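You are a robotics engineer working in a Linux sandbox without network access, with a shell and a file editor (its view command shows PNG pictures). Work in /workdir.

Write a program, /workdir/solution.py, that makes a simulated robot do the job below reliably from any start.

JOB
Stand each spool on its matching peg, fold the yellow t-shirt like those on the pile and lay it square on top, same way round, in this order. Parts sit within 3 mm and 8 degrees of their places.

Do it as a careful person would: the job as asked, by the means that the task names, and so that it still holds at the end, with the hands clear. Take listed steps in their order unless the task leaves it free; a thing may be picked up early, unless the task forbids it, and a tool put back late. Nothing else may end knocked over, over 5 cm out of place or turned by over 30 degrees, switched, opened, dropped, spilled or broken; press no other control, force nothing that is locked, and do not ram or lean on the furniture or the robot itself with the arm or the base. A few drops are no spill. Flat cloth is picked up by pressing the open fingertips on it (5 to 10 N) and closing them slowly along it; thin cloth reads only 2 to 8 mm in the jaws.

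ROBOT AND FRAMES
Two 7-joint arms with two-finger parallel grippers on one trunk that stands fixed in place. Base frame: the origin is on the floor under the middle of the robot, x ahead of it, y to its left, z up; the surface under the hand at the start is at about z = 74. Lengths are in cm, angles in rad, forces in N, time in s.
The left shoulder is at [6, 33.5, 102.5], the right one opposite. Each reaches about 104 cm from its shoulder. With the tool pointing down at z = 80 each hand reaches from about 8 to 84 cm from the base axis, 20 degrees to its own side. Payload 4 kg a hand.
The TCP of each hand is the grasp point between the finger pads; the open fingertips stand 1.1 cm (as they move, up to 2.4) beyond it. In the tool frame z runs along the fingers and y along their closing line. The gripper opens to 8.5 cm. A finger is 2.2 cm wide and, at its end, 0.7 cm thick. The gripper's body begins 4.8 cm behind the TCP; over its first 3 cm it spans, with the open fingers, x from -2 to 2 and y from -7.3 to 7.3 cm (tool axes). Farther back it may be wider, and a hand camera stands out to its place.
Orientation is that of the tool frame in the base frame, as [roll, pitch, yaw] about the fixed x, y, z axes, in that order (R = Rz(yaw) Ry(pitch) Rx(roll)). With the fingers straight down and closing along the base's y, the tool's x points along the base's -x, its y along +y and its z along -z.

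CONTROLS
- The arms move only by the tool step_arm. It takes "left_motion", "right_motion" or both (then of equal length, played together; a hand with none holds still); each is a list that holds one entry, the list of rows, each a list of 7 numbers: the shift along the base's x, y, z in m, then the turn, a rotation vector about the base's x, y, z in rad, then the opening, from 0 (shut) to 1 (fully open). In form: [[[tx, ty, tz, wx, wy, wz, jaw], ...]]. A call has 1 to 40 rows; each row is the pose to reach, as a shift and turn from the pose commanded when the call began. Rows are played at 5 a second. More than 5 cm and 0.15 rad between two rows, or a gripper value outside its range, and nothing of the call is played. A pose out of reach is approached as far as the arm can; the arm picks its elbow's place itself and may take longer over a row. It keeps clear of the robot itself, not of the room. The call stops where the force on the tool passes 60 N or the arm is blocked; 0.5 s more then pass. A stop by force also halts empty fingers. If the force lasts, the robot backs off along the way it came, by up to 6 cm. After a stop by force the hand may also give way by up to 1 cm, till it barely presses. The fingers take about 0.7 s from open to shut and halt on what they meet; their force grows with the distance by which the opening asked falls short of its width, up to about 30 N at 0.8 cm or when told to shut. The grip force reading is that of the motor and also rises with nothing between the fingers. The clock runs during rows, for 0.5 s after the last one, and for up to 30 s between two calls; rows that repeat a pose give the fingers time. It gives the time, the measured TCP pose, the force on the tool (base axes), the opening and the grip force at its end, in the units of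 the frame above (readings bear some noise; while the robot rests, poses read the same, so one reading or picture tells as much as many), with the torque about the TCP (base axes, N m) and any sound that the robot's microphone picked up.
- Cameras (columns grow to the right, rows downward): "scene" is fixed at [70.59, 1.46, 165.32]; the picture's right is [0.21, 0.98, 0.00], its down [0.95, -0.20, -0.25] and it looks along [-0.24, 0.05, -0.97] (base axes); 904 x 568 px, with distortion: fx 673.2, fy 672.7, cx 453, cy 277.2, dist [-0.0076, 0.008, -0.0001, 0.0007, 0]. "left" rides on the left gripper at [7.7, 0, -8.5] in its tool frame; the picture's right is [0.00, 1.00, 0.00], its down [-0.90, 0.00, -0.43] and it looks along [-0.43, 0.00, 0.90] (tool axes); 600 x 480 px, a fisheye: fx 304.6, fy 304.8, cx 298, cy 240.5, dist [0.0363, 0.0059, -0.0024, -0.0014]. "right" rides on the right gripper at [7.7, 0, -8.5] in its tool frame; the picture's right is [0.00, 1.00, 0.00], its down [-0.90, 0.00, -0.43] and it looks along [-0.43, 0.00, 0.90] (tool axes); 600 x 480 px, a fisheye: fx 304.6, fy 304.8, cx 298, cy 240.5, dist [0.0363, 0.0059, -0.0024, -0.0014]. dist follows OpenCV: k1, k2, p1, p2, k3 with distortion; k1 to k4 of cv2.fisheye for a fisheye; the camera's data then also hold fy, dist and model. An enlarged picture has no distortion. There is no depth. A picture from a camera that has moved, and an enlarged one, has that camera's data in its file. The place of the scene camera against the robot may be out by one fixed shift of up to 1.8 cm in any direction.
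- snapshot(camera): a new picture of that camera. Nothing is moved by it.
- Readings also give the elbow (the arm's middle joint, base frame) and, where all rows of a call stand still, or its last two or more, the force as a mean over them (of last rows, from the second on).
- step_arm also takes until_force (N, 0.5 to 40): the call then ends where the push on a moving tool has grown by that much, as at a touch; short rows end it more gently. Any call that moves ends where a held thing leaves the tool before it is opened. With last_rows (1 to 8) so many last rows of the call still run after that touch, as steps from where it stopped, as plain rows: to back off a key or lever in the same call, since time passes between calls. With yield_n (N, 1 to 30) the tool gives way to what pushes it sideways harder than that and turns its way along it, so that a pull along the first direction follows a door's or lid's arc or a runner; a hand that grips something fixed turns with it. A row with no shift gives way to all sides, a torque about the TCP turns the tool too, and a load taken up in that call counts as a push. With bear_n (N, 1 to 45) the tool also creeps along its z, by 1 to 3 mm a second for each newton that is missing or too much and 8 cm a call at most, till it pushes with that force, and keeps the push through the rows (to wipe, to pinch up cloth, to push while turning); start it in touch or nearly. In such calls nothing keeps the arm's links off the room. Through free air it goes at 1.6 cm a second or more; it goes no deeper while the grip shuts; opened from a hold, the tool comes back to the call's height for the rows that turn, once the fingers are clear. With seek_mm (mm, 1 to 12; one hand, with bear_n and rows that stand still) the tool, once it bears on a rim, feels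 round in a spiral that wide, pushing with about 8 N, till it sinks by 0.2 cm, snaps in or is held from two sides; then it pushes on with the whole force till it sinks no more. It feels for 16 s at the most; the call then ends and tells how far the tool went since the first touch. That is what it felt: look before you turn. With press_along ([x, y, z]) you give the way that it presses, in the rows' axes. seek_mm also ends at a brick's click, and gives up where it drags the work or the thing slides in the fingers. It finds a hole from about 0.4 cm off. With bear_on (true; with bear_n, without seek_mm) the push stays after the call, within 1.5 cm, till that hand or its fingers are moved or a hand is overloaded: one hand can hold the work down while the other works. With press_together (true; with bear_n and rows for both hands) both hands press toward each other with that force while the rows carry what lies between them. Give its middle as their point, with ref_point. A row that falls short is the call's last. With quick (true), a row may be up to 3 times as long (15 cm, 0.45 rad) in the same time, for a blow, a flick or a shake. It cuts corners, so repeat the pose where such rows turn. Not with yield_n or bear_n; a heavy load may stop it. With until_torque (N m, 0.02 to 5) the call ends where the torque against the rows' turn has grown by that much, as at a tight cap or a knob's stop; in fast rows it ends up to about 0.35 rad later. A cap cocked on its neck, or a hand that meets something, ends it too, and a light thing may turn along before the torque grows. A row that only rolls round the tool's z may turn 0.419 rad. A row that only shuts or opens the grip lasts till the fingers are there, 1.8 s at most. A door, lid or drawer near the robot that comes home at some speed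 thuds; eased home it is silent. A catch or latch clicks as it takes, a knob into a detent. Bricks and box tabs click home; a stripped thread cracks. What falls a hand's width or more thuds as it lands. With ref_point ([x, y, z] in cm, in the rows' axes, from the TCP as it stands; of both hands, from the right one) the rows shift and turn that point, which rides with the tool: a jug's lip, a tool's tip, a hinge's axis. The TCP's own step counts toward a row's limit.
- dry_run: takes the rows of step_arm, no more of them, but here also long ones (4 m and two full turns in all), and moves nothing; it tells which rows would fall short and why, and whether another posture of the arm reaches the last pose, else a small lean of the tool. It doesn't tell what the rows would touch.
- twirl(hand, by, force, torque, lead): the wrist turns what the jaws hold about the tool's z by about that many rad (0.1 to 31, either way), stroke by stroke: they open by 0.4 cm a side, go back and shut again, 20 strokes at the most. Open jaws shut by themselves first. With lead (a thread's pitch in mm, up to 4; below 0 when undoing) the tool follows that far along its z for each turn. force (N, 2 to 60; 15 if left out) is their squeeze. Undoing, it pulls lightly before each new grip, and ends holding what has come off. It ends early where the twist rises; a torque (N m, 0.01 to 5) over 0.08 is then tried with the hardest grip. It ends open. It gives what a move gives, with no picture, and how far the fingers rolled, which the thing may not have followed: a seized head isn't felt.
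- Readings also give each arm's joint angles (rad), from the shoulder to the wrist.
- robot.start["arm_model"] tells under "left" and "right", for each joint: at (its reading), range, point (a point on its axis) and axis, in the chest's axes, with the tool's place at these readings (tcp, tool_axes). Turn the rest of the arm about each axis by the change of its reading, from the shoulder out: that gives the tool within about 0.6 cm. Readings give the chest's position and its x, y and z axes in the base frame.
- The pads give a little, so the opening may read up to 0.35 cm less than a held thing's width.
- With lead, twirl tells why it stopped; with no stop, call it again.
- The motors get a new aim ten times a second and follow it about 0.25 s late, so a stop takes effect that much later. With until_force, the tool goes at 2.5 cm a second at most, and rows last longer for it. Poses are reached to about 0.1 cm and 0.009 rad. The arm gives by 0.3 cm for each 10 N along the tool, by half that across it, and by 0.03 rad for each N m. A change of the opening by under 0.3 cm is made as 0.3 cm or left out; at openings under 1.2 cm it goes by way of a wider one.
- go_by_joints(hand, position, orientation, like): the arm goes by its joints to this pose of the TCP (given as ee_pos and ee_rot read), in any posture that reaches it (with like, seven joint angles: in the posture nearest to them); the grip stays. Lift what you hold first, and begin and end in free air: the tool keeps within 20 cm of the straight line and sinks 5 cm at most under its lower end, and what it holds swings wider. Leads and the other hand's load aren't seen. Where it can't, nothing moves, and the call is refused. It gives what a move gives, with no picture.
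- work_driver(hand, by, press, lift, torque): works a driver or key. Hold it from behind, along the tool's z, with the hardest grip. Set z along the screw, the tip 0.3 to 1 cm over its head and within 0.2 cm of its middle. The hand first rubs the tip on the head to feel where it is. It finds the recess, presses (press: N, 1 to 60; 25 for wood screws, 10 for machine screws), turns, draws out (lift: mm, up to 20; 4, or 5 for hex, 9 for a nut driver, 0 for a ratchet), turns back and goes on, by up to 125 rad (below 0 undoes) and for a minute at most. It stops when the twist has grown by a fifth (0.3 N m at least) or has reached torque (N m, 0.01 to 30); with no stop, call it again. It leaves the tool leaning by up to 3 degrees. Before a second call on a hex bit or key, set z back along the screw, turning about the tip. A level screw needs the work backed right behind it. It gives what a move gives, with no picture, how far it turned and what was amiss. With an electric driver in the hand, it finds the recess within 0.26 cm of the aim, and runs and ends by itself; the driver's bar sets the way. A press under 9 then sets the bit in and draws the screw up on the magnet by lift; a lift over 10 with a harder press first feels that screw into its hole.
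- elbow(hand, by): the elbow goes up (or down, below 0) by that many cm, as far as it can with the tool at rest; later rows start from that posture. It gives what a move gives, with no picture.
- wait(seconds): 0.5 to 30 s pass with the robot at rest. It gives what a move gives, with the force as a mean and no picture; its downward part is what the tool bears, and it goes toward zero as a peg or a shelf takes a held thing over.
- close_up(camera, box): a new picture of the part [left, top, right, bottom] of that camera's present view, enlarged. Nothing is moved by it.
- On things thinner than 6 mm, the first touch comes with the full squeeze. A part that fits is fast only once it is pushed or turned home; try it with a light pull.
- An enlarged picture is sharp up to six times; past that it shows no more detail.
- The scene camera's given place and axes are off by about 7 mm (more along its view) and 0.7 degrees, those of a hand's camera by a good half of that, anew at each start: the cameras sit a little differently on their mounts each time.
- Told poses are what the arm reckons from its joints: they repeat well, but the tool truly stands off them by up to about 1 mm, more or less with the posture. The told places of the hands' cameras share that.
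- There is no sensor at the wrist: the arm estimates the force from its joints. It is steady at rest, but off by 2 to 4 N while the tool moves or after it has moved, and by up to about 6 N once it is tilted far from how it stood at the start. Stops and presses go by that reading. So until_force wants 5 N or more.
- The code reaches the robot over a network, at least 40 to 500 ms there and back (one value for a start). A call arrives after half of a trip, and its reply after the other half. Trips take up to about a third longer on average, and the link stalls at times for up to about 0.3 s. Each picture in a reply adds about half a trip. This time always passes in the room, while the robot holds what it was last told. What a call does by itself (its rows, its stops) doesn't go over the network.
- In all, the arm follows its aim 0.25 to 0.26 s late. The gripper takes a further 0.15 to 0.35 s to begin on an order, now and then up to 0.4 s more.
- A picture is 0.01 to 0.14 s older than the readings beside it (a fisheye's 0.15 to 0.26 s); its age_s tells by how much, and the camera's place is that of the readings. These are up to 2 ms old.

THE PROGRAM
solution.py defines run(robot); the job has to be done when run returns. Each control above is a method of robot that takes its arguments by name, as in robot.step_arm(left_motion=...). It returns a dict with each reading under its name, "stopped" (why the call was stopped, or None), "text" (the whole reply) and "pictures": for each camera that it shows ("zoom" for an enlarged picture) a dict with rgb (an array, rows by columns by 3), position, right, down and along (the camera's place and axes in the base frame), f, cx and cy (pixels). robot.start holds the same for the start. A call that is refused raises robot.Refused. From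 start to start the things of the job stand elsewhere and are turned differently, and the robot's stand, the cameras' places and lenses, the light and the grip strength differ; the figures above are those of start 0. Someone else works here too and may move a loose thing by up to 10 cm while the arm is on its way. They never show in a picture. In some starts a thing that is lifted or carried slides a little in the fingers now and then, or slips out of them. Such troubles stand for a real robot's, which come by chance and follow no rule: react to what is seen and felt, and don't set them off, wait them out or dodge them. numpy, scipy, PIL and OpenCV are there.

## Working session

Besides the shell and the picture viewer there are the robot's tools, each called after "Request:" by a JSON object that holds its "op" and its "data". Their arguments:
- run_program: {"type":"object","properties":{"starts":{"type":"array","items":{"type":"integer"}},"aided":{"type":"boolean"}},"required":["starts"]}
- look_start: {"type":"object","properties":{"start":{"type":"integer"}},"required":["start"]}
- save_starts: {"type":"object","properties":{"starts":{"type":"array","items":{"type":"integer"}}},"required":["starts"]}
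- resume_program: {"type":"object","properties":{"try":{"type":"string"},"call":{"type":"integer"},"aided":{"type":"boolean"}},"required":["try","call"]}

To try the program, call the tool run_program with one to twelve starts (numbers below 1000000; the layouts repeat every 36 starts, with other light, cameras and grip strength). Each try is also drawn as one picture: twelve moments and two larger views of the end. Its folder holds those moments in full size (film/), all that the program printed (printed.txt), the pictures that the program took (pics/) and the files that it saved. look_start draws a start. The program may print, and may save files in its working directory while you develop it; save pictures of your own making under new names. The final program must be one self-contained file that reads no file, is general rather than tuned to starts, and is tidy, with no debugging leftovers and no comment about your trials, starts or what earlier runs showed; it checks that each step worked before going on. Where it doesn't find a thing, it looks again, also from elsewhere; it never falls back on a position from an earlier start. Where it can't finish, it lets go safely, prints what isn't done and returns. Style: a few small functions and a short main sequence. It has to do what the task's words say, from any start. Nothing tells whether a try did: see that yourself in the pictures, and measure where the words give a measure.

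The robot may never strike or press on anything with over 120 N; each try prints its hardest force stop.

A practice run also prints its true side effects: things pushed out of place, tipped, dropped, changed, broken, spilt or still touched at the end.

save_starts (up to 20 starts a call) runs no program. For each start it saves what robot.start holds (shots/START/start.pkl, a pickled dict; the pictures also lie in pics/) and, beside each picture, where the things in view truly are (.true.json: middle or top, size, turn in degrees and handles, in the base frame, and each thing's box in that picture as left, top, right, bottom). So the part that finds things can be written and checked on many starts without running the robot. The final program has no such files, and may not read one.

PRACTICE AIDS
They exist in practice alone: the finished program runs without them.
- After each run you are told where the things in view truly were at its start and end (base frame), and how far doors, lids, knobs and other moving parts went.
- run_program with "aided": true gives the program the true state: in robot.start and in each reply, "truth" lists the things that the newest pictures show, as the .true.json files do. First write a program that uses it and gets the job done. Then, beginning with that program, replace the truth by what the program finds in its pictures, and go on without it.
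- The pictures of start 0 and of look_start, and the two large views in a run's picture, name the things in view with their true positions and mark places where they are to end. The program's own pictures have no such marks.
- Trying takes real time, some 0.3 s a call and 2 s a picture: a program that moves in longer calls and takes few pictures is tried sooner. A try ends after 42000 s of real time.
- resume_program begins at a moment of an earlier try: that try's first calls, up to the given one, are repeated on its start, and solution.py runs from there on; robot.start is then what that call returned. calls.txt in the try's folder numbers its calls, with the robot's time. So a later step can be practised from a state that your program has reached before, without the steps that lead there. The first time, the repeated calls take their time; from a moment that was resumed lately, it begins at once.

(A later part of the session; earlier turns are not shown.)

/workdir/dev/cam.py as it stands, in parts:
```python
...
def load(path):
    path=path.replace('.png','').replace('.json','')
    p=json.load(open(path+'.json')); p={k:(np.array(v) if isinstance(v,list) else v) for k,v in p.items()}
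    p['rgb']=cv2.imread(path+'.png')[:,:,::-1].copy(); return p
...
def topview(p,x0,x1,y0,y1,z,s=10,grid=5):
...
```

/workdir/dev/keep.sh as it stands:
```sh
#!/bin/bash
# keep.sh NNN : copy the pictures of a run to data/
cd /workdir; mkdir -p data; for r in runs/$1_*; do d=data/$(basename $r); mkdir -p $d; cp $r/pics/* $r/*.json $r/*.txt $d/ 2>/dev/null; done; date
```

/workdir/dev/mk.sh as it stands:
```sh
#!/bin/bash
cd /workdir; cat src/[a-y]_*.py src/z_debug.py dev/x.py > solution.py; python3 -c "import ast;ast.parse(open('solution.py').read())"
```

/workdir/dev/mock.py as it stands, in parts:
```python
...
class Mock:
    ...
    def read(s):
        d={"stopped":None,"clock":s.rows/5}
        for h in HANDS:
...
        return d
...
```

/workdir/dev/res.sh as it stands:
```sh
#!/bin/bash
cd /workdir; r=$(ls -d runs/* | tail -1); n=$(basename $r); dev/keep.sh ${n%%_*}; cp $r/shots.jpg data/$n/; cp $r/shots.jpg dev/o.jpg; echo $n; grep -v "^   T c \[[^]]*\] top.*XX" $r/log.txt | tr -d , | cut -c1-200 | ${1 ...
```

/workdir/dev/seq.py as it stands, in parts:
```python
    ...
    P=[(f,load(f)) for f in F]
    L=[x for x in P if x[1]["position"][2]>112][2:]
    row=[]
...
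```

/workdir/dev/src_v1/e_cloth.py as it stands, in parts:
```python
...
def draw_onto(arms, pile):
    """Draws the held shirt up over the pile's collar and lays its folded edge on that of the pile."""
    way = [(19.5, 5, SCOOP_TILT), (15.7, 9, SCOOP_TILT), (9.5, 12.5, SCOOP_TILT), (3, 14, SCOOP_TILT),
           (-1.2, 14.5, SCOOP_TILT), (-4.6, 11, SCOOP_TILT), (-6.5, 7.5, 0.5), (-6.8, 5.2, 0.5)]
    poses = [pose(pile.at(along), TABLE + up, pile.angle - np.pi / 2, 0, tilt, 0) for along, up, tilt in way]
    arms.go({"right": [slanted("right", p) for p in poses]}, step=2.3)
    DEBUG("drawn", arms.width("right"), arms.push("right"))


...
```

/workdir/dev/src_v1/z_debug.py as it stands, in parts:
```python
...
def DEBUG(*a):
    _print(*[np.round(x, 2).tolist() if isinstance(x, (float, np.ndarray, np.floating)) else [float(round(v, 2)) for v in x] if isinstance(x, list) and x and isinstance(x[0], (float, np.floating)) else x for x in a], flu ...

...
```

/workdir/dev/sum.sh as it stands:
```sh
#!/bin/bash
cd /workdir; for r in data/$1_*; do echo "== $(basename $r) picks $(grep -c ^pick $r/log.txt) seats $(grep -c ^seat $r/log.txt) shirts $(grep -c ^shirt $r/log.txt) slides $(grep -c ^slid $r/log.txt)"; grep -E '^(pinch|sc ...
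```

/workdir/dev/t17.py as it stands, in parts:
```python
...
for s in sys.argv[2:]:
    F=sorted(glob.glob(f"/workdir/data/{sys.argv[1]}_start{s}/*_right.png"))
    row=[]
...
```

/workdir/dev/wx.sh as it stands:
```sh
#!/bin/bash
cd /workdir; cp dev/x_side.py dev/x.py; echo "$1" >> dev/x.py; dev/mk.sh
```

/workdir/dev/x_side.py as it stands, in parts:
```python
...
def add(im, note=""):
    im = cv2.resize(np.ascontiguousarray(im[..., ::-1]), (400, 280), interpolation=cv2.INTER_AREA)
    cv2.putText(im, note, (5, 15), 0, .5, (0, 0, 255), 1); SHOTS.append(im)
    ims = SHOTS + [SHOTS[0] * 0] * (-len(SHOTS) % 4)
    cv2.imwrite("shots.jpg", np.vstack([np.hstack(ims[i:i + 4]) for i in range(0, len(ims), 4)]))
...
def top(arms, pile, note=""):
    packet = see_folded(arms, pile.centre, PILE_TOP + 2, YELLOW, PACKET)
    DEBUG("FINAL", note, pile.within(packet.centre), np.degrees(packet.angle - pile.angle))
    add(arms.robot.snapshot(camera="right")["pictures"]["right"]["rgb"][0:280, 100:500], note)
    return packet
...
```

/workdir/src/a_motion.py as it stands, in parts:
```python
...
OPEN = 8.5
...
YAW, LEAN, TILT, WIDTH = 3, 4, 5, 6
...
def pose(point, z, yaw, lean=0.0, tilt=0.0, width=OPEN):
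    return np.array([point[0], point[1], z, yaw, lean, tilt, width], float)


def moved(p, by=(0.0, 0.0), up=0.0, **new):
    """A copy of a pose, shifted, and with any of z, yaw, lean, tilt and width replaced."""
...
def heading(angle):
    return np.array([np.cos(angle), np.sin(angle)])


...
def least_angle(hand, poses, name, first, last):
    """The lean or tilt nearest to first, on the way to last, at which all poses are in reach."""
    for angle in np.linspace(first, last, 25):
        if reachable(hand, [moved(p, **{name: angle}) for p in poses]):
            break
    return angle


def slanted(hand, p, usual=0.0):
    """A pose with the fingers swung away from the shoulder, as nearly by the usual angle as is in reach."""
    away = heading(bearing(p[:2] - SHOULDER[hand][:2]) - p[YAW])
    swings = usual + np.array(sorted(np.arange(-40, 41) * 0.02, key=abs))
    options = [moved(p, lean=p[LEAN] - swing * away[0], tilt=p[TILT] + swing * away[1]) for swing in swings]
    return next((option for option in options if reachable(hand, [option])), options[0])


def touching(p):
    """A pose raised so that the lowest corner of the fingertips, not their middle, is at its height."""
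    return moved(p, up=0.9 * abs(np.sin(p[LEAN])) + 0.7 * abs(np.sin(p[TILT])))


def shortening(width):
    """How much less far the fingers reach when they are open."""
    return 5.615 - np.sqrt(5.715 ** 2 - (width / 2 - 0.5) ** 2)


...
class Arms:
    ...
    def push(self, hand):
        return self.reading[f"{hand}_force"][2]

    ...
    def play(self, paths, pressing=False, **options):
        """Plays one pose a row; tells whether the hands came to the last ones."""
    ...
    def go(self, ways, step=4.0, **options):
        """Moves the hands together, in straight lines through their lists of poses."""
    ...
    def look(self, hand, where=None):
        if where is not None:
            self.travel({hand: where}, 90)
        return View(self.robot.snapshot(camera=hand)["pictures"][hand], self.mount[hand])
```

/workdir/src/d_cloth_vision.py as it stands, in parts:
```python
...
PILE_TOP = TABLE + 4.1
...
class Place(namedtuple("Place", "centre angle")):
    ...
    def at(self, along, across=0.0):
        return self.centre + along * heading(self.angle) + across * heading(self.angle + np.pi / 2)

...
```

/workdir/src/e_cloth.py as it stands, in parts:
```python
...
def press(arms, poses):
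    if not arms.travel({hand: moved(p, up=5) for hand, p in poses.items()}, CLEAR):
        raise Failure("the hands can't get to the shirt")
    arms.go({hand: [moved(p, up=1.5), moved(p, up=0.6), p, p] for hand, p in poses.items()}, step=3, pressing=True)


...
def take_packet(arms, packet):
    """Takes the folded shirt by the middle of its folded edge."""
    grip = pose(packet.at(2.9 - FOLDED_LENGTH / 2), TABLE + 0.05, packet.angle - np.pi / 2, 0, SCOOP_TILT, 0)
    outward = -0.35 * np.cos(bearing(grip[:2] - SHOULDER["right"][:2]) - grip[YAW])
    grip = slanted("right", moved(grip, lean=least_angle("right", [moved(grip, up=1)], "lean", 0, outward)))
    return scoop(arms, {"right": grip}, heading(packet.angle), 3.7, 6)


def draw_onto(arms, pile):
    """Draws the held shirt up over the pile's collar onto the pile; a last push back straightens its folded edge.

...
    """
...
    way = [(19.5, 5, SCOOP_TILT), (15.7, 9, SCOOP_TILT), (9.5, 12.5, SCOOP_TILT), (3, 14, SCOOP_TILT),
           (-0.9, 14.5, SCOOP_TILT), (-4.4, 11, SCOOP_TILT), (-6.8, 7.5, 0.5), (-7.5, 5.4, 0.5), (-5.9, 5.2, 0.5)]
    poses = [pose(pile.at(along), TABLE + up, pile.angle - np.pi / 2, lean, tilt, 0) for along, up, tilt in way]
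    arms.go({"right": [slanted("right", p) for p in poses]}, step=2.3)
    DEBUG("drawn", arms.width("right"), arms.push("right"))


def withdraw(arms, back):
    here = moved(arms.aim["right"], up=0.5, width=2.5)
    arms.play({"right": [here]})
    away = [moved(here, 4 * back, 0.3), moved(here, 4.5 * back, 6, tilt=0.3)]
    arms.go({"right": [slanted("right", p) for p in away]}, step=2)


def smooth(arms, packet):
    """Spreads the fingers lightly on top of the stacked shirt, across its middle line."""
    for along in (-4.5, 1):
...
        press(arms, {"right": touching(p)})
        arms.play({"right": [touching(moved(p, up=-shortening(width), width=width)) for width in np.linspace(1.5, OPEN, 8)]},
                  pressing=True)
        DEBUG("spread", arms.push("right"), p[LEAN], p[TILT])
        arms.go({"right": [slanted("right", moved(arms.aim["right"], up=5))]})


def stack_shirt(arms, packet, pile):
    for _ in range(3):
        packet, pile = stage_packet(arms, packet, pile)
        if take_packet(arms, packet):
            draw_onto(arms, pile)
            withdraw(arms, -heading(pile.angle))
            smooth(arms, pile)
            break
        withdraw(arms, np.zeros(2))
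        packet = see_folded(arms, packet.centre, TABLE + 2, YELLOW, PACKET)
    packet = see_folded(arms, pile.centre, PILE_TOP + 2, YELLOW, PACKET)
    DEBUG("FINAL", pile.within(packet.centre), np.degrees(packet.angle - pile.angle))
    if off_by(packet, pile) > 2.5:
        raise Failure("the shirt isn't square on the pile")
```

```bash
cd /workdir; cat > dev/e.py <<'E'
from dev.sub import sub
sub('e_cloth.py','''    """Draws the held shirt up over the pile's collar onto the pile; a last push back straightens its folded edge."""
''','''    """Draws the held shirt up over the pile's collar onto the pile; a last push back straightens its folded edge.

    The hand keeps its lean, as a change would swing the collar aside.
    """
    lean = arms.aim["right"][LEAN]
''')
sub('e_cloth.py','pile.angle - np.pi / 2, 0, tilt, 0) for along, up, tilt in way]','pile.angle - np.pi / 2, lean, tilt, 0) for along, up, tilt in way]')
sub('e_cloth.py','''        p = slanted("right", pose(packet.at(along), PILE_TOP + 1.6, packet.angle - np.pi, width=0.5), 0.1)
''','''        p = pose(packet.at(along), PILE_TOP + 1.6, packet.angle - np.pi, width=0.5)
        p = moved(p, lean=least_angle("right", [moved(p, up=1)], "lean", 0.1, 0.8))
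''')
E
dev/py dev/e.py; dev/wx.sh '
def test(arms, packet, pile):
    take_packet(arms, packet); draw_onto(arms, pile); withdraw(arms, -heading(pile.angle)); side(arms, "withdrawn")
    top(arms, pile, "drawn"); smooth(arms, pile); side(arms, "smoothed"); top(arms, pile, "after")
'; cat dev/mock.py | head -50
```

```text
import pickle, glob
for f in sorted(glob.glob("/workdir/src/[a-y]_*.py")): exec(open(f).read())
DEBUG=lambda *a:None; truths=lambda p:None
import sys, traceback
class Mock:
    class Refused(Exception): pass
    def __init__(s):
        s.P={h:(tcp(parked(h)),rotation(parked(h))) for h in HANDS}; s.w={h:8.5 for h in HANDS}; s.rows=0; s.bad={}; s.start=s.read()
    def read(s):
        d={"stopped":None,"clock":s.rows/5}
        for h in HANDS:
            d.update({h+"_ee_pos":s.P[h][0],h+"_ee_rot":s.P[h][1].as_euler("xyz"),h+"_force":[0,0,0],h+"_gripper_width":max(s.w[h],.4),h+"_grasp_force":0,h+"_joint angles":[0]*7,h+"_elbow":SHOULDER[h]})
        return d
    def step_arm(s,**k):
        who=[f.name for f in traceback.extract_stack() if f.name not in("<module>","play","go","step_arm","travel","fold_shirt","stack_shirt")]
        for h in HANDS:
            if h+"_motion" not in k: continue
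            p0,R0=s.P[h]; last=s.P[h]
            for r in k[h+"_motion"][0]:
                p,R=p0+100*np.array(r[:3]),Rotation.from_rotvec(r[3:6])*R0
                if np.linalg.norm(p-last[0])>5 or (R*last[1].inv()).magnitude()>.15: s.bad[h[0]+" ROW "+"/".join(who)]=round(float(np.linalg.norm(p-last[0])),1),round((R*last[1].inv()).magnitude(),2)
                d=np.linalg.norm(p-31.05*R.apply([0,0,1])-SHOULDER[h])
                if not 27.5<d<72.6: key=h[0]+" "+"/".join(who); s.bad[key]=max(s.bad.get(key,50),round(float(d),1),key=lambda v:abs(v-50))
                last=(p,R); s.w[h]=r[6]*8.5
            s.P[h]=last; n=len(k[h+"_motion"][0])
        s.rows+=n+2.5
        return s.read()
L=pickle.load(open('dev/layouts.pkl','rb'))
for i in sorted(L):
    x0,yc,px,py,t=L[i]
    if px is None: px,py,t=x0+15,yc-36,0
    robot=Mock(); arms=Arms(robot); st={"folds":0}; leans=[]
    _fs,_fc=globals().setdefault("FS",fold_side),globals().setdefault("FC",fold_collar)
    def fold_side(a,s,side,d): FS(a,s,side,d); st["folds"]+=1
    def fold_collar(a,s,d): st["folds"]+=1; return FC(a,s,d)
    def look(a,near,h): a.travel({"right":slanted("right",pose(near+(-12,0),h,-np.pi),.3)},90)
    def see_shirt(a,e): look(a,e.centre,106); return st["folds"],(e if st["folds"] else Place(np.array([x0+20,yc]),0.))
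    pile=Place(np.array([px,py]),np.radians(t))
    def see_folded(a,near,z,c,e): look(a,near,z+22); return Place(near,pile.angle)
    hem_shift=lambda a,p:(0,0)
    see_pile=lambda a,near: (look(a,near,99),pile)[1]
    DEBUG=lambda *a: leans.append(np.round(a[3],2).tolist() if a[0]=="pinch" else round(float(a[1]),2) if a[0]=="slid" else np.round(a[3:],2).tolist()) if a[0] in("pinch","slid","scoop") else None
    pk=fold_shirt(arms,SHIRT_AREA,yc+36.9); stack_shirt(arms,pk,pile); clear_hands(arms)
    print(i,L[i],"%.0fs"%(robot.rows/5),leans,robot.bad)
```

Request:
{"op": "resume_program", "data": {"try": "041_start203", "call": 166, "aided": true}}

```text
start 203: the program ran to its end; ended at 404 s after 24 calls; force stops 0; side effects: none; picture: runs/047_start203/film.png
truly, at the start (base frame, cm): red spool middle [58.6, -4.7, 76.0], turned 122.0 degrees; white spool middle [55.9, 5.2, 76.0], turned -102.0 degrees; blue spool middle [60.1, 21.8, 76.0], turned -160.0 degrees; orange spool middle [71.5, 3.4, 76.0], turned -176.0 degrees; green spool middle [62.5, 1.6, 76.0], turned 98.0 degrees; yellow t-shirt middle [72.5, -25.0, 74.2], its own corners (two of the hem, then the upper outer ends) [[52.0, -40.0, 74.2], [52.0, -9.9, 74.3], [82.6, -1.9, 74.3], [82.6, -48.0, 74.3]], the middle of its top edge [90.5, -25.0, 74.2], 100% lying open; spool holder middle [69.0, 14.5, 76.3], turned 0.0 degrees
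truly, at the end (base frame, cm): red spool middle [59.9, 14.6, 77.6], turned 158.0 degrees; white spool middle [64.5, 14.6, 77.6], turned -72.0 degrees; blue spool middle [69.1, 14.6, 77.6], turned -125.0 degrees; orange spool middle [73.7, 14.6, 77.6], turned -150.0 degrees; green spool middle [78.2, 14.6, 77.6], turned 127.0 degrees; yellow t-shirt middle [75.4, -62.9, 79.3], its own corners (two of the hem, then the upper outer ends) [[79.8, -53.4, 79.1], [86.4, -61.1, 79.2], [73.4, -57.6, 79.5], [76.3, -61.3, 78.6]], the middle of its top edge [82.6, -58.2, 79.2], 28% lying open; folded green t-shirt middle [75.4, -62.6, 77.0], turned -58.0 degrees; folded blue t-shirt middle [75.4, -62.1, 75.0], turned -61.0 degrees
```

```bash
cd /workdir; dev/res.sh; cp dev/o.jpg dev/o1.jpg
```

```text
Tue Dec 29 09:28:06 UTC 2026
047_start203
scoop [0.52] [1.2] [-0.26] [0.56]
drawn 0.52 2.2
folded [75.6 -62.29] 33.91 misfit 1.33 print [-3.94 -0.89] extent [-9.31 -8.65] [9.48 8.5]
   T c [-0.3 0.2 5.4] top 81.6 neck [8.4 -0.7 5.9] corners [8.9 4.3 5.3] [9.5 -4.6 5.3] [1.4 5.5 5.6] [1.3 0.8 4.6]
FINAL drawn [0.53 0.53] 1.58
spread 3.9 0.13 0.0
spread 1.3 0.3 0.0
folded [75.69 -62.89] 40.16 misfit 1.22 print [-3.24 -0.87] extent [-8.69 -9.18] [9.49 8.93]
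   T c [-0.2 0.2 5.3] top 81.6 neck [8.3 -0.9 5.2] corners [9.3 4.6 5.1] [9.3 -5.5 5.2] [1.7 5.5 5.5] [1.5 0.8 4.6]
FINAL after [0.29 -0.03] 7.83
```

Request:
{"op": "resume_program", "data": {"try": "041_start205", "call": 165, "aided": true}}

```text
start 205: the program ran to its end; ended at 446 s after 26 calls; force stops 0; side effects: none; picture: runs/048_start205/film.png
truly, at the start (base frame, cm): red spool middle [49.3, 3.2, 76.0], turned -29.0 degrees; white spool middle [52.7, 16.3, 76.0], turned -103.0 degrees; blue spool middle [53.1, -4.5, 76.0], turned 25.0 degrees; orange spool middle [61.3, 0.7, 76.0], turned 83.0 degrees; green spool middle [47.1, -12.1, 76.0], turned 5.0 degrees; yellow t-shirt middle [67.5, -30.0, 74.2], its own corners (two of the hem, then the upper outer ends) [[47.0, -45.0, 74.2], [47.0, -14.9, 74.3], [77.6, -6.9, 74.3], [77.6, -53.0, 74.3]], the middle of its top edge [85.5, -30.0, 74.2], 100% lying open; spool holder middle [64.0, 9.5, 76.3], turned 0.0 degrees
truly, at the end (base frame, cm): red spool middle [54.8, 9.7, 77.6], turned 1.0 degrees; white spool middle [59.3, 9.7, 77.6], turned -82.0 degrees; blue spool middle [64.1, 9.7, 77.6], turned 65.0 degrees; orange spool middle [68.6, 9.8, 77.6], turned 108.0 degrees; green spool middle [73.2, 9.8, 77.6], turned 53.0 degrees; yellow t-shirt middle [64.0, -66.3, 79.2], its own corners (two of the hem, then the upper outer ends) [[73.9, -65.0, 79.1], [72.8, -72.1, 79.5], [66.9, -61.6, 79.6], [67.2, -69.5, 78.9]], the middle of its top edge [72.8, -67.9, 78.7], 28% lying open; folded green t-shirt middle [63.7, -66.8, 77.0], turned -104.0 degrees; folded blue t-shirt middle [64.1, -66.5, 75.0], turned -107.0 degrees
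```

```bash
cd /workdir; dev/res.sh; cp dev/o.jpg dev/o2.jpg
```

```text
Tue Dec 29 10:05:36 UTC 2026
048_start205
   NOTE 391.0 step_arm left hand out of reach approached as far as the arm can: row 19 (row 19: joint 4 at its end (1 is at the shoulder); short by 2.1 cm and 0.07 rad)
  [391.0] n24 12s NOT-ARRIVED  | l [76.08 -38.88 79.0 1.34 1.35 0.0 8.5] e[-3.99 8.62 10.73] F0.6 w8.51 g0
   TEXT 
   NOTE 394.4 step_arm left hand out of reach approached as far as the arm can: row 9 (row 9: joint 4 at its end (1 is at the shoulder); short by 0.8 cm and 0.14 rad)
  [394.4] n15 7s NOT-ARRIVED  | l [76.08 -38.88 79.0 1.34 1.35 0.0 8.5] e[-0.88 1.78 9.37] F-2.5 w8.51 g0
   TEXT 
   NOTE 398.6 step_arm left hand out of reach approached as far as the arm can: row 14 (row 14: joint 4 at its end (1 is at the shoulder); short by 0.4 cm and 0.07 rad)
  [398.6] n39 8s NOT-ARRIVED  | l [76.08 -38.88 79.0 1.34 1.35 0.0 8.5] e[-0.8 1.38 9.32] F-1.3 w8.51 g0
   TEXT 
scoop [0.4] [0.2] [0.0] [0.55]
drawn 0.4 0.2
folded [64.16 -66.45] -10.86 misfit 0.97 print [-3.77 -0.53] extent [-9.5 -8.95] [9.71 9.26]
   T c [-0.2 -0.2 5.3] top 81.6 neck [8.5 -0.8 4.7] corners [9.1 2.5 5.5] [9.6 -4.5 5.7] [1.6 4.4 5.9] [3.4 -3.0 5.3]
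FINAL drawn [0.66 0.44] 2.3
spread 3.2 0.1 0.0
spread 2.2 0.1 0.0
folded [64.39 -66.16] -9.87 misfit 1.03 print [-3.43 -0.39] extent [-9.18 -9.25] [9.61 9.71]
   T c [-0.4 -0.2 5.2] top 81.4 neck [8.6 -0.3 4.7] corners [9.2 2.8 5.1] [9.3 -4.4 5.5] [1.7 4.9 5.6] [3.3 -2.8 4.9]
FINAL after [0.83 0.78] 3.29
```

Request:
{"op": "resume_program", "data": {"try": "041_start198", "call": 178, "aided": true}}

```text
start 198: the program ran to its end; ended at 459 s after 24 calls; force stops 0; side effects: none; picture: runs/049_start198/film.png
truly, at the start (base frame, cm): red spool middle [70.9, 13.1, 76.0], turned 32.0 degrees; white spool middle [68.8, 3.4, 76.0], turned 9.0 degrees; blue spool middle [59.9, 10.3, 76.0], turned -1.0 degrees; orange spool middle [49.7, -1.5, 76.0], turned -46.0 degrees; green spool middle [49.6, 13.5, 76.0], turned 98.0 degrees; yellow t-shirt middle [67.5, -20.0, 74.2], its own corners (two of the hem, then the upper outer ends) [[47.0, -35.0, 74.2], [47.0, -4.9, 74.3], [77.6, 3.1, 74.3], [77.6, -43.0, 74.3]], the middle of its top edge [85.5, -20.0, 74.2], 100% lying open; spool holder middle [64.0, 19.5, 76.3], turned 0.0 degrees
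truly, at the end (base frame, cm): red spool middle [55.0, 19.5, 77.6], turned 96.0 degrees; blue spool middle [64.2, 19.7, 77.6], turned 22.0 degrees; orange spool middle [68.8, 19.6, 77.6], turned -7.0 degrees; green spool middle [73.4, 19.6, 77.6], turned 123.0 degrees; yellow t-shirt middle [70.4, -56.4, 79.3], its own corners (two of the hem, then the upper outer ends) [[78.1, -51.1, 79.1], [79.0, -58.6, 78.9], [71.9, -51.7, 79.9], [72.3, -59.3, 78.5]], the middle of its top edge [80.0, -54.4, 78.6], 28% lying open; folded green t-shirt middle [71.5, -57.2, 77.0], turned -85.0 degrees; folded blue t-shirt middle [72.0, -56.4, 75.0], turned -87.0 degrees
```

```bash
cd /workdir; dev/res.sh; python3 -c "
import cv2,numpy as np
cv2.imwrite('dev/o.jpg',np.vstack([cv2.imread('dev/'+f) for f in ('o1.jpg','o2.jpg','o.jpg')]))"
```

```text
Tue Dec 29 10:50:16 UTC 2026
049_start198
scoop [0.44] [4.2] [-0.11] [0.55]
drawn 0.44 4.3
folded [71.4 -56.67] 11.22 misfit 1.2 print [-3.14 -0.2] extent [-9.38 -8.68] [9.59 8.62]
   T c [-0.9 -0.0 5.3] top 81.7 neck [8.9 -0.3 4.8] corners [7.5 3.6 5.4] [7.1 -3.6 5.0] [1.4 4.1 6.5] [0.3 -3.0 4.6]
FINAL drawn [0.13 0.55] 5.51
spread 1.9 0.1 0.0
spread 1.8 0.1 0.0
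folded [71.28 -56.23] 11.58 misfit 1.22 print [-3.01 0.35] extent [-9.26 -9.06] [9.36 8.98]
   T c [-0.9 0.0 5.3] top 81.8 neck [8.9 0.0 4.6] corners [7.7 3.7 5.1] [7.1 -3.9 4.9] [1.5 4.3 5.9] [0.4 -3.2 4.5]
FINAL after [0.06 1.0] 5.87
```

View /workdir/dev/o.jpg

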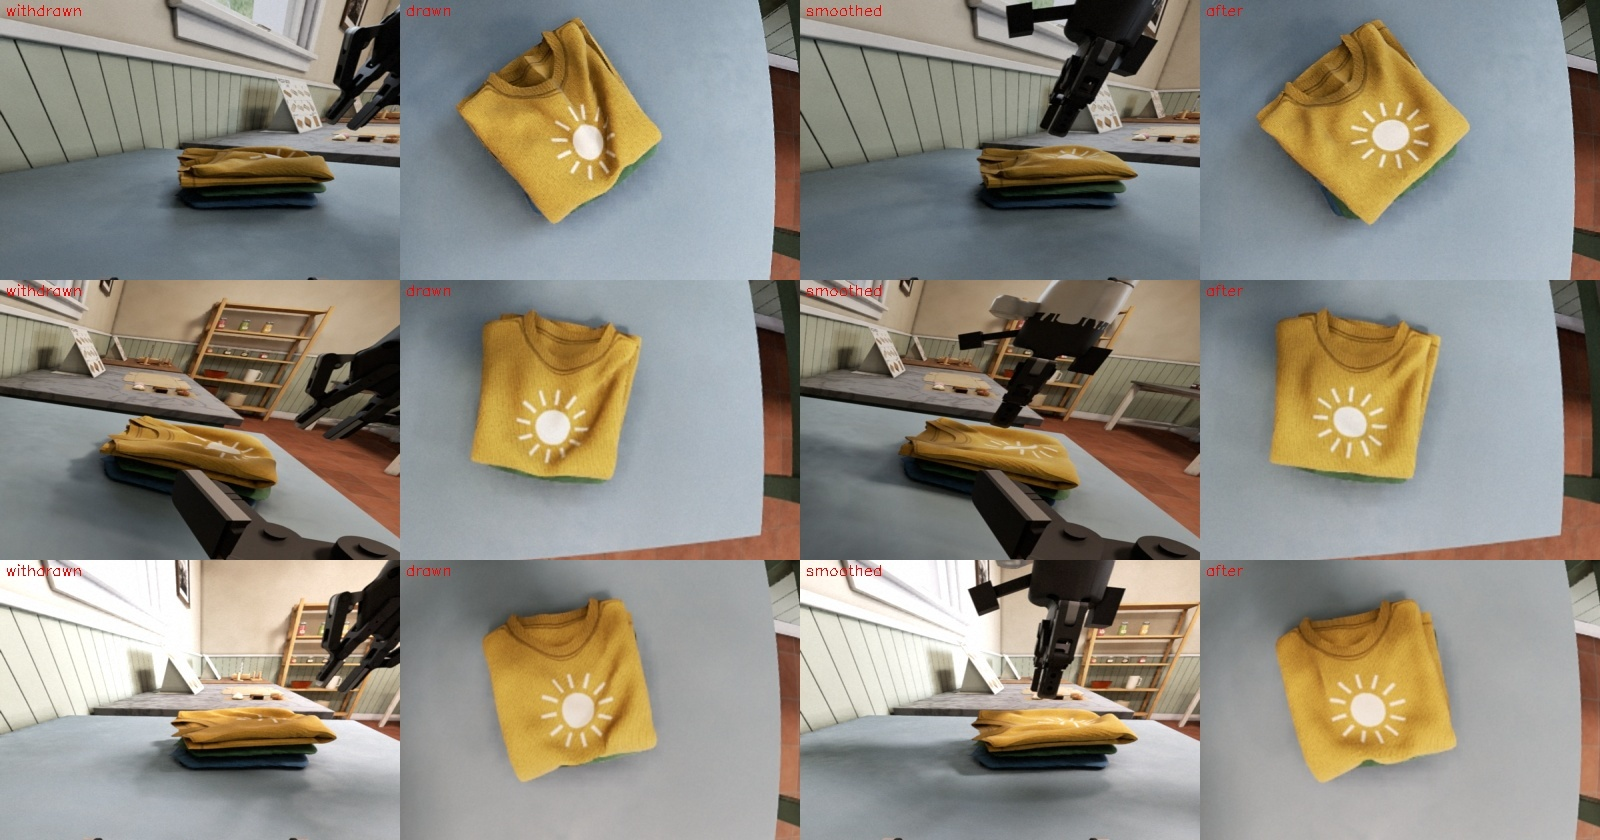

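```bash
cd /workdir; cat > dev/e.py <<'E'
from dev.sub import sub
s=open('/workdir/src/e_cloth.py').read()
a=s.index("def smooth("); b=s.index("def stack_shirt")
s=s[:a]+'''SPREADS = (-4.5, 6.7), (1.5, 6.7)
def smooth(arms, packet):
    """Sets the fingers on both flanks of the ridge that carrying leaves along the shirt, and spreads them a little."""
    for along, first in SPREADS:
        p = pose(packet.at(along), PILE_TOP + 1.6, packet.angle - np.pi)
        p = touching(moved(p, lean=least_angle("right", [moved(p, up=1)], "lean", 0.1, 0.8)))
        spread = [moved(p, up=-shortening(width), width=width) for width in np.linspace(first, OPEN, 4)]
        press(arms, {"right": spread[0]})
        arms.play({"right": spread[1:] + spread[-1:]}, pressing=True)
        DEBUG("spread", arms.push("right"), p[LEAN], p[TILT])
        arms.go({"right": [slanted("right", moved(arms.aim["right"], up=5))]})


'''+s[b:]
open('/workdir/src/e_cloth.py','w').write(s)
E
dev/py dev/e.py; cat >> dev/x_side.py <<'E'
def test(arms, packet, pile):
    take_packet(arms, packet); draw_onto(arms, pile); withdraw(arms, -heading(pile.angle))
    top(arms, pile, "drawn"); obl(arms, pile); smooth(arms, pile); top(arms, pile, "after"); obl(arms, pile)
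def obl(arms, pile):
    v = arms.look("right", slanted("right", pose(pile.at(-13), 87, pile.angle - np.pi, 0.0)))
    add(v.picture["rgb"][0:280, 100:500], "close")
def watch(*a): pass
E
sed -i 's/^def obl.*/def obl(arms, pile):/; s/pose(pile.at(-13), 87, pile.angle - np.pi, 0.0)/pose(pile.at(-7), 85, pile.angle - 2 * np.pi, -0.45)/' dev/x_side.py; python3 - <<'E'
s=open('/workdir/dev/x_side.py').read()
s=s.replace('''    v = arms.look("right", slanted("right", pose(pile.at(-7), 85, pile.angle - 2 * np.pi, -0.45)))
    add(v.picture["rgb"][0:280, 100:500], "close")''','''    v = arms.look("right", slanted("right", pose(pile.at(0, -4), 86, pile.angle - 1.5 * np.pi, -0.4)))
    add(v.picture["rgb"][60:340, 100:500], "close")''')
open('/workdir/dev/x_side.py','w').write(s)
E
dev/wx.sh ''
```

```text
(no output)
```

Request:
{"op": "resume_program", "data": {"try": "041_start203", "call": 166, "aided": true}}

```text
start 203: the program ran to its end; ended at 403 s after 24 calls; force stops 0; side effects: none; picture: runs/050_start203/film.png
truly, at the start (base frame, cm): red spool middle [58.6, -4.7, 76.0], turned 122.0 degrees; white spool middle [55.9, 5.2, 76.0], turned -102.0 degrees; blue spool middle [60.1, 21.8, 76.0], turned -160.0 degrees; orange spool middle [71.5, 3.4, 76.0], turned -176.0 degrees; green spool middle [62.5, 1.6, 76.0], turned 98.0 degrees; yellow t-shirt middle [72.5, -25.0, 74.2], its own corners (two of the hem, then the upper outer ends) [[52.0, -40.0, 74.2], [52.0, -9.9, 74.3], [82.6, -1.9, 74.3], [82.6, -48.0, 74.3]], the middle of its top edge [90.5, -25.0, 74.2], 100% lying open; spool holder middle [69.0, 14.5, 76.3], turned 0.0 degrees
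truly, at the end (base frame, cm): red spool middle [59.9, 14.6, 77.6], turned 158.0 degrees; white spool middle [64.5, 14.6, 77.6], turned -72.0 degrees; blue spool middle [69.1, 14.6, 77.6], turned -125.0 degrees; orange spool middle [73.7, 14.6, 77.6], turned -150.0 degrees; green spool middle [78.2, 14.6, 77.6], turned 127.0 degrees; yellow t-shirt middle [75.3, -62.2, 79.3], its own corners (two of the hem, then the upper outer ends) [[80.5, -53.4, 79.1], [86.2, -60.8, 79.2], [74.0, -56.7, 79.5], [76.2, -60.9, 78.6]], the middle of its top edge [82.7, -58.2, 78.6], 27% lying open; folded green t-shirt middle [75.4, -62.6, 77.0], turned -58.0 degrees; folded blue t-shirt middle [75.4, -62.1, 75.0], turned -61.0 degrees; spool holder middle [69.0, 14.6, 76.3], turned 0.0 degrees
```

```bash
cd /workdir; dev/res.sh; cp dev/o.jpg dev/o1.jpg; dev/wx.sh 'SPREADS = [(-2, 5.5)]'
```

```text
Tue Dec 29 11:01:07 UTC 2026
050_start203
scoop [0.52] [1.7] [-0.26] [0.56]
drawn 0.52 3.5
folded [75.62 -62.19] 35.04 misfit 1.26 print [-3.8 -0.89] extent [-9.33 -8.89] [9.75 8.68]
   T c [-0.3 0.2 5.4] top 81.6 neck [8.1 -0.8 4.6] corners [9.0 4.3 5.1] [9.4 -4.9 5.2] [1.7 5.3 5.6] [1.2 0.7 4.6]
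FINAL drawn [0.61 0.6] 2.71
spread 2.5 0.13 0.0
spread 1.0 0.3 0.0
folded [75.6 -62.17] 35.34 misfit 1.09 print [-3.51 -0.83] extent [-8.94 -8.91] [9.61 8.94]
   T c [-0.3 0.1 5.3] top 81.5 neck [8.1 -0.9 4.6] corners [9.1 4.3 5.1] [9.4 -5.0 5.2] [1.9 5.4 5.5] [1.2 0.7 4.6]
FINAL after [0.6 0.63] 3.01
```

Request:
{"op": "resume_program", "data": {"try": "041_start203", "call": 166, "aided": true}}

```text
start 203: the program ran to its end; ended at 397 s after 20 calls; force stops 0; side effects: none; picture: runs/051_start203/film.png
truly, at the start (base frame, cm): red spool middle [58.6, -4.7, 76.0], turned 122.0 degrees; white spool middle [55.9, 5.2, 76.0], turned -102.0 degrees; blue spool middle [60.1, 21.8, 76.0], turned -160.0 degrees; orange spool middle [71.5, 3.4, 76.0], turned -176.0 degrees; green spool middle [62.5, 1.6, 76.0], turned 98.0 degrees; yellow t-shirt middle [72.5, -25.0, 74.2], its own corners (two of the hem, then the upper outer ends) [[52.0, -40.0, 74.2], [52.0, -9.9, 74.3], [82.6, -1.9, 74.3], [82.6, -48.0, 74.3]], the middle of its top edge [90.5, -25.0, 74.2], 100% lying open; spool holder middle [69.0, 14.5, 76.3], turned 0.0 degrees
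truly, at the end (base frame, cm): red spool middle [59.9, 14.6, 77.6], turned 158.0 degrees; white spool middle [64.5, 14.6, 77.6], turned -72.0 degrees; blue spool middle [69.1, 14.6, 77.6], turned -125.0 degrees; orange spool middle [73.7, 14.6, 77.6], turned -150.0 degrees; green spool middle [78.2, 14.6, 77.6], turned 127.0 degrees; yellow t-shirt middle [75.2, -62.4, 79.3], its own corners (two of the hem, then the upper outer ends) [[80.6, -53.8, 79.3], [86.0, -61.0, 79.2], [73.7, -57.0, 79.8], [76.1, -61.0, 78.6]], the middle of its top edge [82.5, -58.3, 78.6], 27% lying open; folded green t-shirt middle [75.4, -62.6, 77.0], turned -58.0 degrees; folded blue t-shirt middle [75.4, -62.1, 75.0], turned -61.0 degrees; spool holder middle [69.0, 14.6, 76.3], turned 0.0 degrees
```

```bash
cd /workdir; dev/res.sh; python3 -c "
import cv2,numpy as np
cv2.imwrite('dev/o.jpg',np.vstack([cv2.imread('dev/'+f) for f in ('o1.jpg','o.jpg')]))"
```

```text
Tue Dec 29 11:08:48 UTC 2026
051_start203
scoop [0.52] [0.4] [-0.26] [0.56]
drawn 0.52 3.0
folded [75.5 -62.45] 34.27 misfit 1.38 print [-3.88 -0.8] extent [-9.18 -8.78] [9.62 8.54]
   T c [-0.2 0.3 5.4] top 81.6 neck [8.1 -0.5 4.6] corners [9.0 4.2 5.3] [9.5 -4.7 5.3] [1.6 5.5 5.8] [1.3 0.9 4.6]
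FINAL drawn [0.37 0.44] 1.94
spread 3.7 0.22 0.0
folded [75.57 -62.4] 34.32 misfit 1.3 print [-3.77 -0.9] extent [-9.08 -8.85] [9.59 8.58]
   T c [-0.3 0.2 5.3] top 81.7 neck [8.0 -0.5 4.6] corners [9.0 4.3 5.3] [9.4 -4.7 5.2] [1.5 5.5 5.8] [1.2 0.9 4.6]
FINAL after [0.44 0.45] 1.99
```

View /workdir/dev/o.jpg

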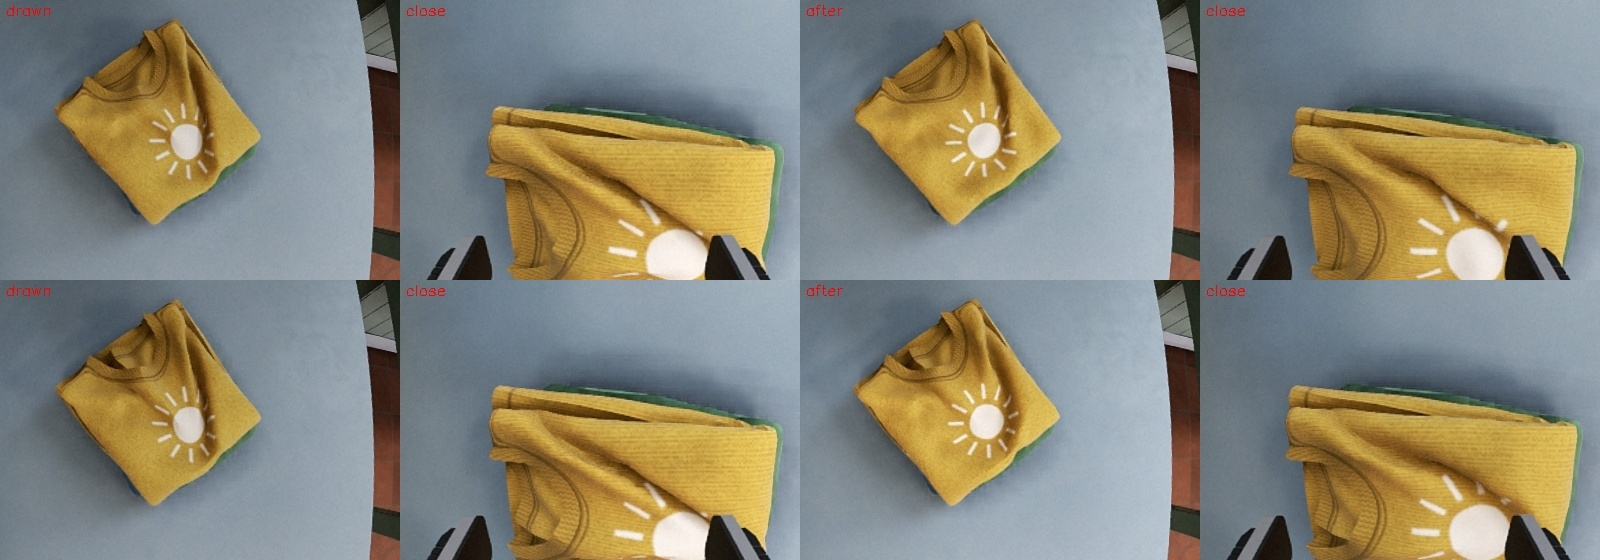

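```bash
cd /workdir; cat > dev/t18.py <<'E'
import sys,glob,cv2,re,numpy as np
from dev.sv import *
from dev.cam import topview
ims=[]
for d in sorted(glob.glob(f"/workdir/data/{sys.argv[1]}")):
    log=open(d+"/log.txt").read()
    m=re.search(r"^folded \[([-\d.]+), ([-\d.]+)\]",log,re.M)
    if not m: continue
    c=np.array([float(m[1]),float(m[2])])
    P=[load(f) for f in sorted(glob.glob(d+"/*_right.png"))]
    P=[p for p in P if 105<p["position"][2]<111.5 and np.linalg.norm(p["position"][:2]-c)<12]
    if not P: continue
    im=cv2.resize(topview(P[-1],c[0]-13,c[0]+13,c[1]-13,c[1]+13,76,s=15,grid=0),(390,390))
    sc=re.findall(r"^scoop (\[[\d.]+, [\d.]+\])",log,re.M)
    cv2.putText(im,d.split("start")[-1]+" "+sc[-1],(5,15),0,.5,(0,0,255),1); ims.append(im)
while len(ims)%4: ims.append(ims[0]*0)
cv2.imwrite("/workdir/dev/o.jpg",np.vstack([np.hstack(ims[i:i+4]) for i in range(0,len(ims),4)]))
E
dev/py dev/t18.py '041_*'; for d in data/041_*; do echo $d; grep -A1 -E '^(hem|shirt 3)' $d/log.txt | grep -E '^hem|T c' | tr -d , ; done
```

```text
data/041_start180
hem -0.6 -0.2 [0.19 0.19]
   T c [5.1 -0.1 2.6] top 86.8 neck [3.1 -0.4 11.4] corners [19.0 1.5 1.7] [19.2 -1.6 1.6] [3.1 4.6 4.6] [5.7 -3.0 2.8]
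   T c [-0.7 -0.3 1.3] top 77.8 neck [7.8 -0.5 1.6] corners [8.2 1.5 1.6] [8.5 -1.7 1.4] [0.5 4.4 1.5] [0.2 -3.5 1.1]
data/041_start182
hem -0.1 0.65 [0.19 0.19]
   T c [5.0 0.2 2.7] top 87.1 neck [2.9 -0.7 11.5] corners [19.3 3.7 1.6] [20.1 -2.7 1.6] [1.8 5.0 5.0] [6.2 -1.2 1.6]
   T c [-0.9 0.0 1.3] top 77.4 neck [8.2 -0.3 0.8] corners [7.5 2.7 1.5] [8.1 -3.7 1.4] [0.8 4.7 2.1] [0.9 -2.9 0.5]
data/041_start185
hem 0.1 0.5 [0.21 0.23]
   T c [5.0 0.3 2.7] top 86.4 neck [2.7 -1.0 11.5] corners [19.6 4.8 1.8] [20.0 -2.2 1.8] [1.6 5.1 5.5] [7.1 -0.5 2.2]
   T c [-0.9 0.2 1.3] top 77.9 neck [8.3 -0.7 1.7] corners [7.8 4.5 1.6] [8.1 -3.0 1.7] [0.7 5.1 2.2] [2.3 -2.4 0.9]
data/041_start187
hem 0.2 0.0 [0.2 0.23]
   T c [5.3 0.2 2.6] top 86.5 neck [2.9 -0.6 11.5] corners [20.0 3.5 1.8] [20.5 -2.8 1.8] [2.4 5.4 4.8] [5.5 -1.9 1.9]
   T c [-0.9 0.0 1.3] top 77.4 neck [8.6 -0.6 1.0] corners [7.9 3.6 1.4] [8.1 -3.3 1.5] [1.2 4.8 2.3] [0.1 -2.8 0.5]
data/041_start192
hem -0.8 -1.85 [0.16 0.32]
   T c [5.4 -1.2 2.9] top 86.5 neck [2.9 -0.6 11.4] corners [19.0 0.7 1.6] [19.2 -5.5 1.7] [3.0 3.5 5.2] [6.2 -0.5 1.0]
   T c [-0.8 -0.5 1.4] top 77.9 neck [7.6 -0.9 0.8] corners [7.3 2.3 1.4] [7.5 -4.1 1.5] [1.2 3.2 1.9] [-1.1 0.2 0.5]
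data/041_start195
hem -0.5 -1.15 [0.16 0.24]
   T c [5.0 -0.9 2.7] top 86.8 neck [2.9 -0.2 11.6] corners [19.2 1.5 1.7] [19.7 -5.7 1.8] [2.9 3.4 4.9] [6.8 -1.4 1.5]
   T c [-0.8 -0.2 1.3] top 77.7 neck [8.0 0.1 0.8] corners [7.5 3.2 1.4] [8.1 -4.8 1.4] [1.0 3.5 1.9] [0.2 -0.1 0.5]
data/041_start198
hem -0.5 -1.0 [0.24 0.36]
   T c [5.1 -0.5 2.8] top 86.5 neck [2.2 -0.6 11.3] corners [19.2 2.7 1.7] [19.1 -4.2 1.6] [2.4 4.3 5.8] [7.3 -0.6 1.6]
   T c [-1.1 -0.1 1.3] top 77.7 neck [8.8 -0.4 0.7] corners [7.0 3.6 1.5] [6.7 -3.9 0.9] [1.1 4.1 2.2] [0.5 -3.0 0.5]
data/041_start199
hem -0.4 -0.8 [0.21 0.32]
   T c [5.2 -0.2 2.7] top 86.3 neck [2.6 -1.0 11.3] corners [19.2 2.1 1.8] [19.7 -3.6 1.8] [2.2 5.4 4.7] [8.2 -0.5 2.0]
   T c [-0.8 0.1 1.3] top 77.8 neck [8.5 -0.6 1.0] corners [7.5 2.9 1.4] [7.8 -3.1 1.5] [0.4 5.2 2.0] [1.6 -2.4 0.5]
data/041_start203
hem -0.3 -0.15 [0.2 0.32]
   T c [5.2 -0.1 2.8] top 86.3 neck [2.7 -0.9 11.5] corners [19.2 2.9 1.6] [20.0 -4.4 1.8] [2.6 5.1 4.6] [6.5 0.8 1.4]
   T c [-1.2 0.2 1.4] top 77.6 neck [8.1 -0.5 1.2] corners [6.9 3.0 1.5] [7.5 -4.3 1.6] [0.2 5.2 1.8] [-0.3 0.7 0.5]
data/041_start205
hem -0.2 0.35 [0.2 0.2]
   T c [5.1 0.2 2.7] top 87.1 neck [2.3 -0.4 11.8] corners [19.3 3.3 1.7] [19.8 -3.4 1.9] [3.1 4.6 4.6] [7.6 -1.7 2.9]
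   T c [-0.8 -0.2 1.3] top 77.5 neck [8.4 -0.2 1.5] corners [7.8 2.7 1.6] [8.4 -3.6 1.8] [0.5 4.3 1.9] [2.5 -3.0 1.3]
data/041_start212
hem -0.3 0.4 [0.2 0.23]
   T c [4.9 0.4 2.7] top 87.3 neck [2.5 -0.9 11.9] corners [19.2 4.1 1.7] [19.8 -2.8 1.9] [2.4 5.1 5.1] [5.6 0.8 1.3]
   T c [-0.9 0.2 1.2] top 77.4 neck [8.4 -0.3 0.8] corners [8.2 4.2 1.3] [8.1 -3.5 1.6] [1.0 5.2 1.7] [0.2 1.1 0.5]
data/041_start213
hem -0.1 0.75 [0.2 0.23]
   T c [5.2 0.3 2.7] top 87.2 neck [2.9 -0.6 11.5] corners [19.5 4.2 1.7] [20.0 -2.1 1.8] [2.8 5.3 5.0] [5.7 -2.9 3.2]
   T c [-1.0 -0.0 1.2] top 77.4 neck [8.4 -0.0 0.8] corners [7.6 3.7 1.6] [8.1 -3.5 1.1] [0.8 5.0 2.3] [1.1 -3.6 0.8]
```

View /workdir/dev/o.jpg

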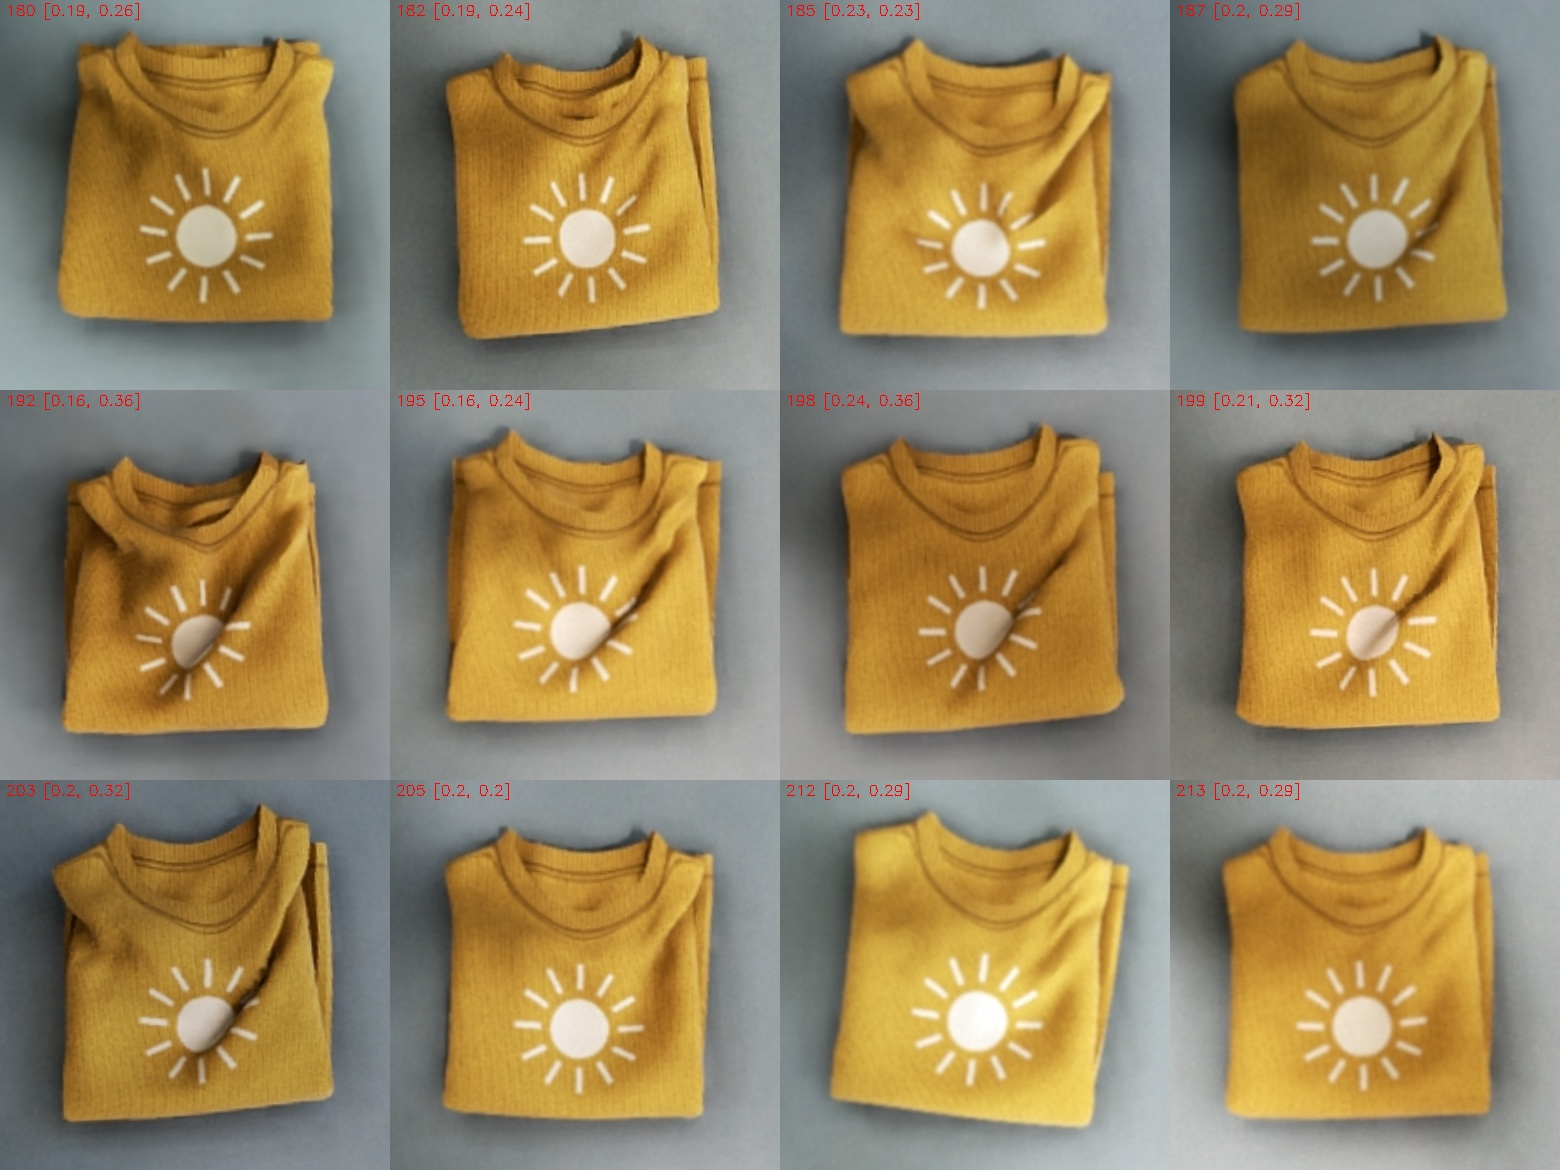

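```bash
cd /workdir; cat > dev/t19.py <<'E'
import sys,glob,cv2,re,numpy as np
from dev.sv import *
from dev.cam import topview
rows=[]
for s in sys.argv[2:]:
    d=f"/workdir/data/{sys.argv[1]}_start{s}"
    log=open(d+"/log.txt").read()
    m=re.findall(r"^shirt 2 \[([-\d.]+), ([-\d.]+)\]",log,re.M)[-1]
    c=np.array([float(m[0]),float(m[1])])
    F=sorted(glob.glob(d+"/*_right.png")); P=[load(f) for f in F]
    k=[i for i,p in enumerate(P) if i>6 and p["position"][2]<100][0]
    a=cv2.resize(topview(P[k-1],c[0]-23,c[0]+3,c[1]-13,c[1]+13,75,s=15,grid=0),(390,390))
    b=cv2.imread(F[k])[90:480,100:490]
    sc=re.findall(r"^scoop (\[[\d.]+, [\d.]+\])",log,re.M)
    cv2.putText(a,s+" "+sc[-1],(5,15),0,.5,(0,0,255),1); rows.append(np.hstack([a,b]))
cv2.imwrite("/workdir/dev/o.jpg",np.vstack([np.hstack(rows[i:i+2]) for i in range(0,len(rows),2)]))
E
dev/py dev/t19.py 041 203 205 192 180 198 213
```

```text
(no output)
```

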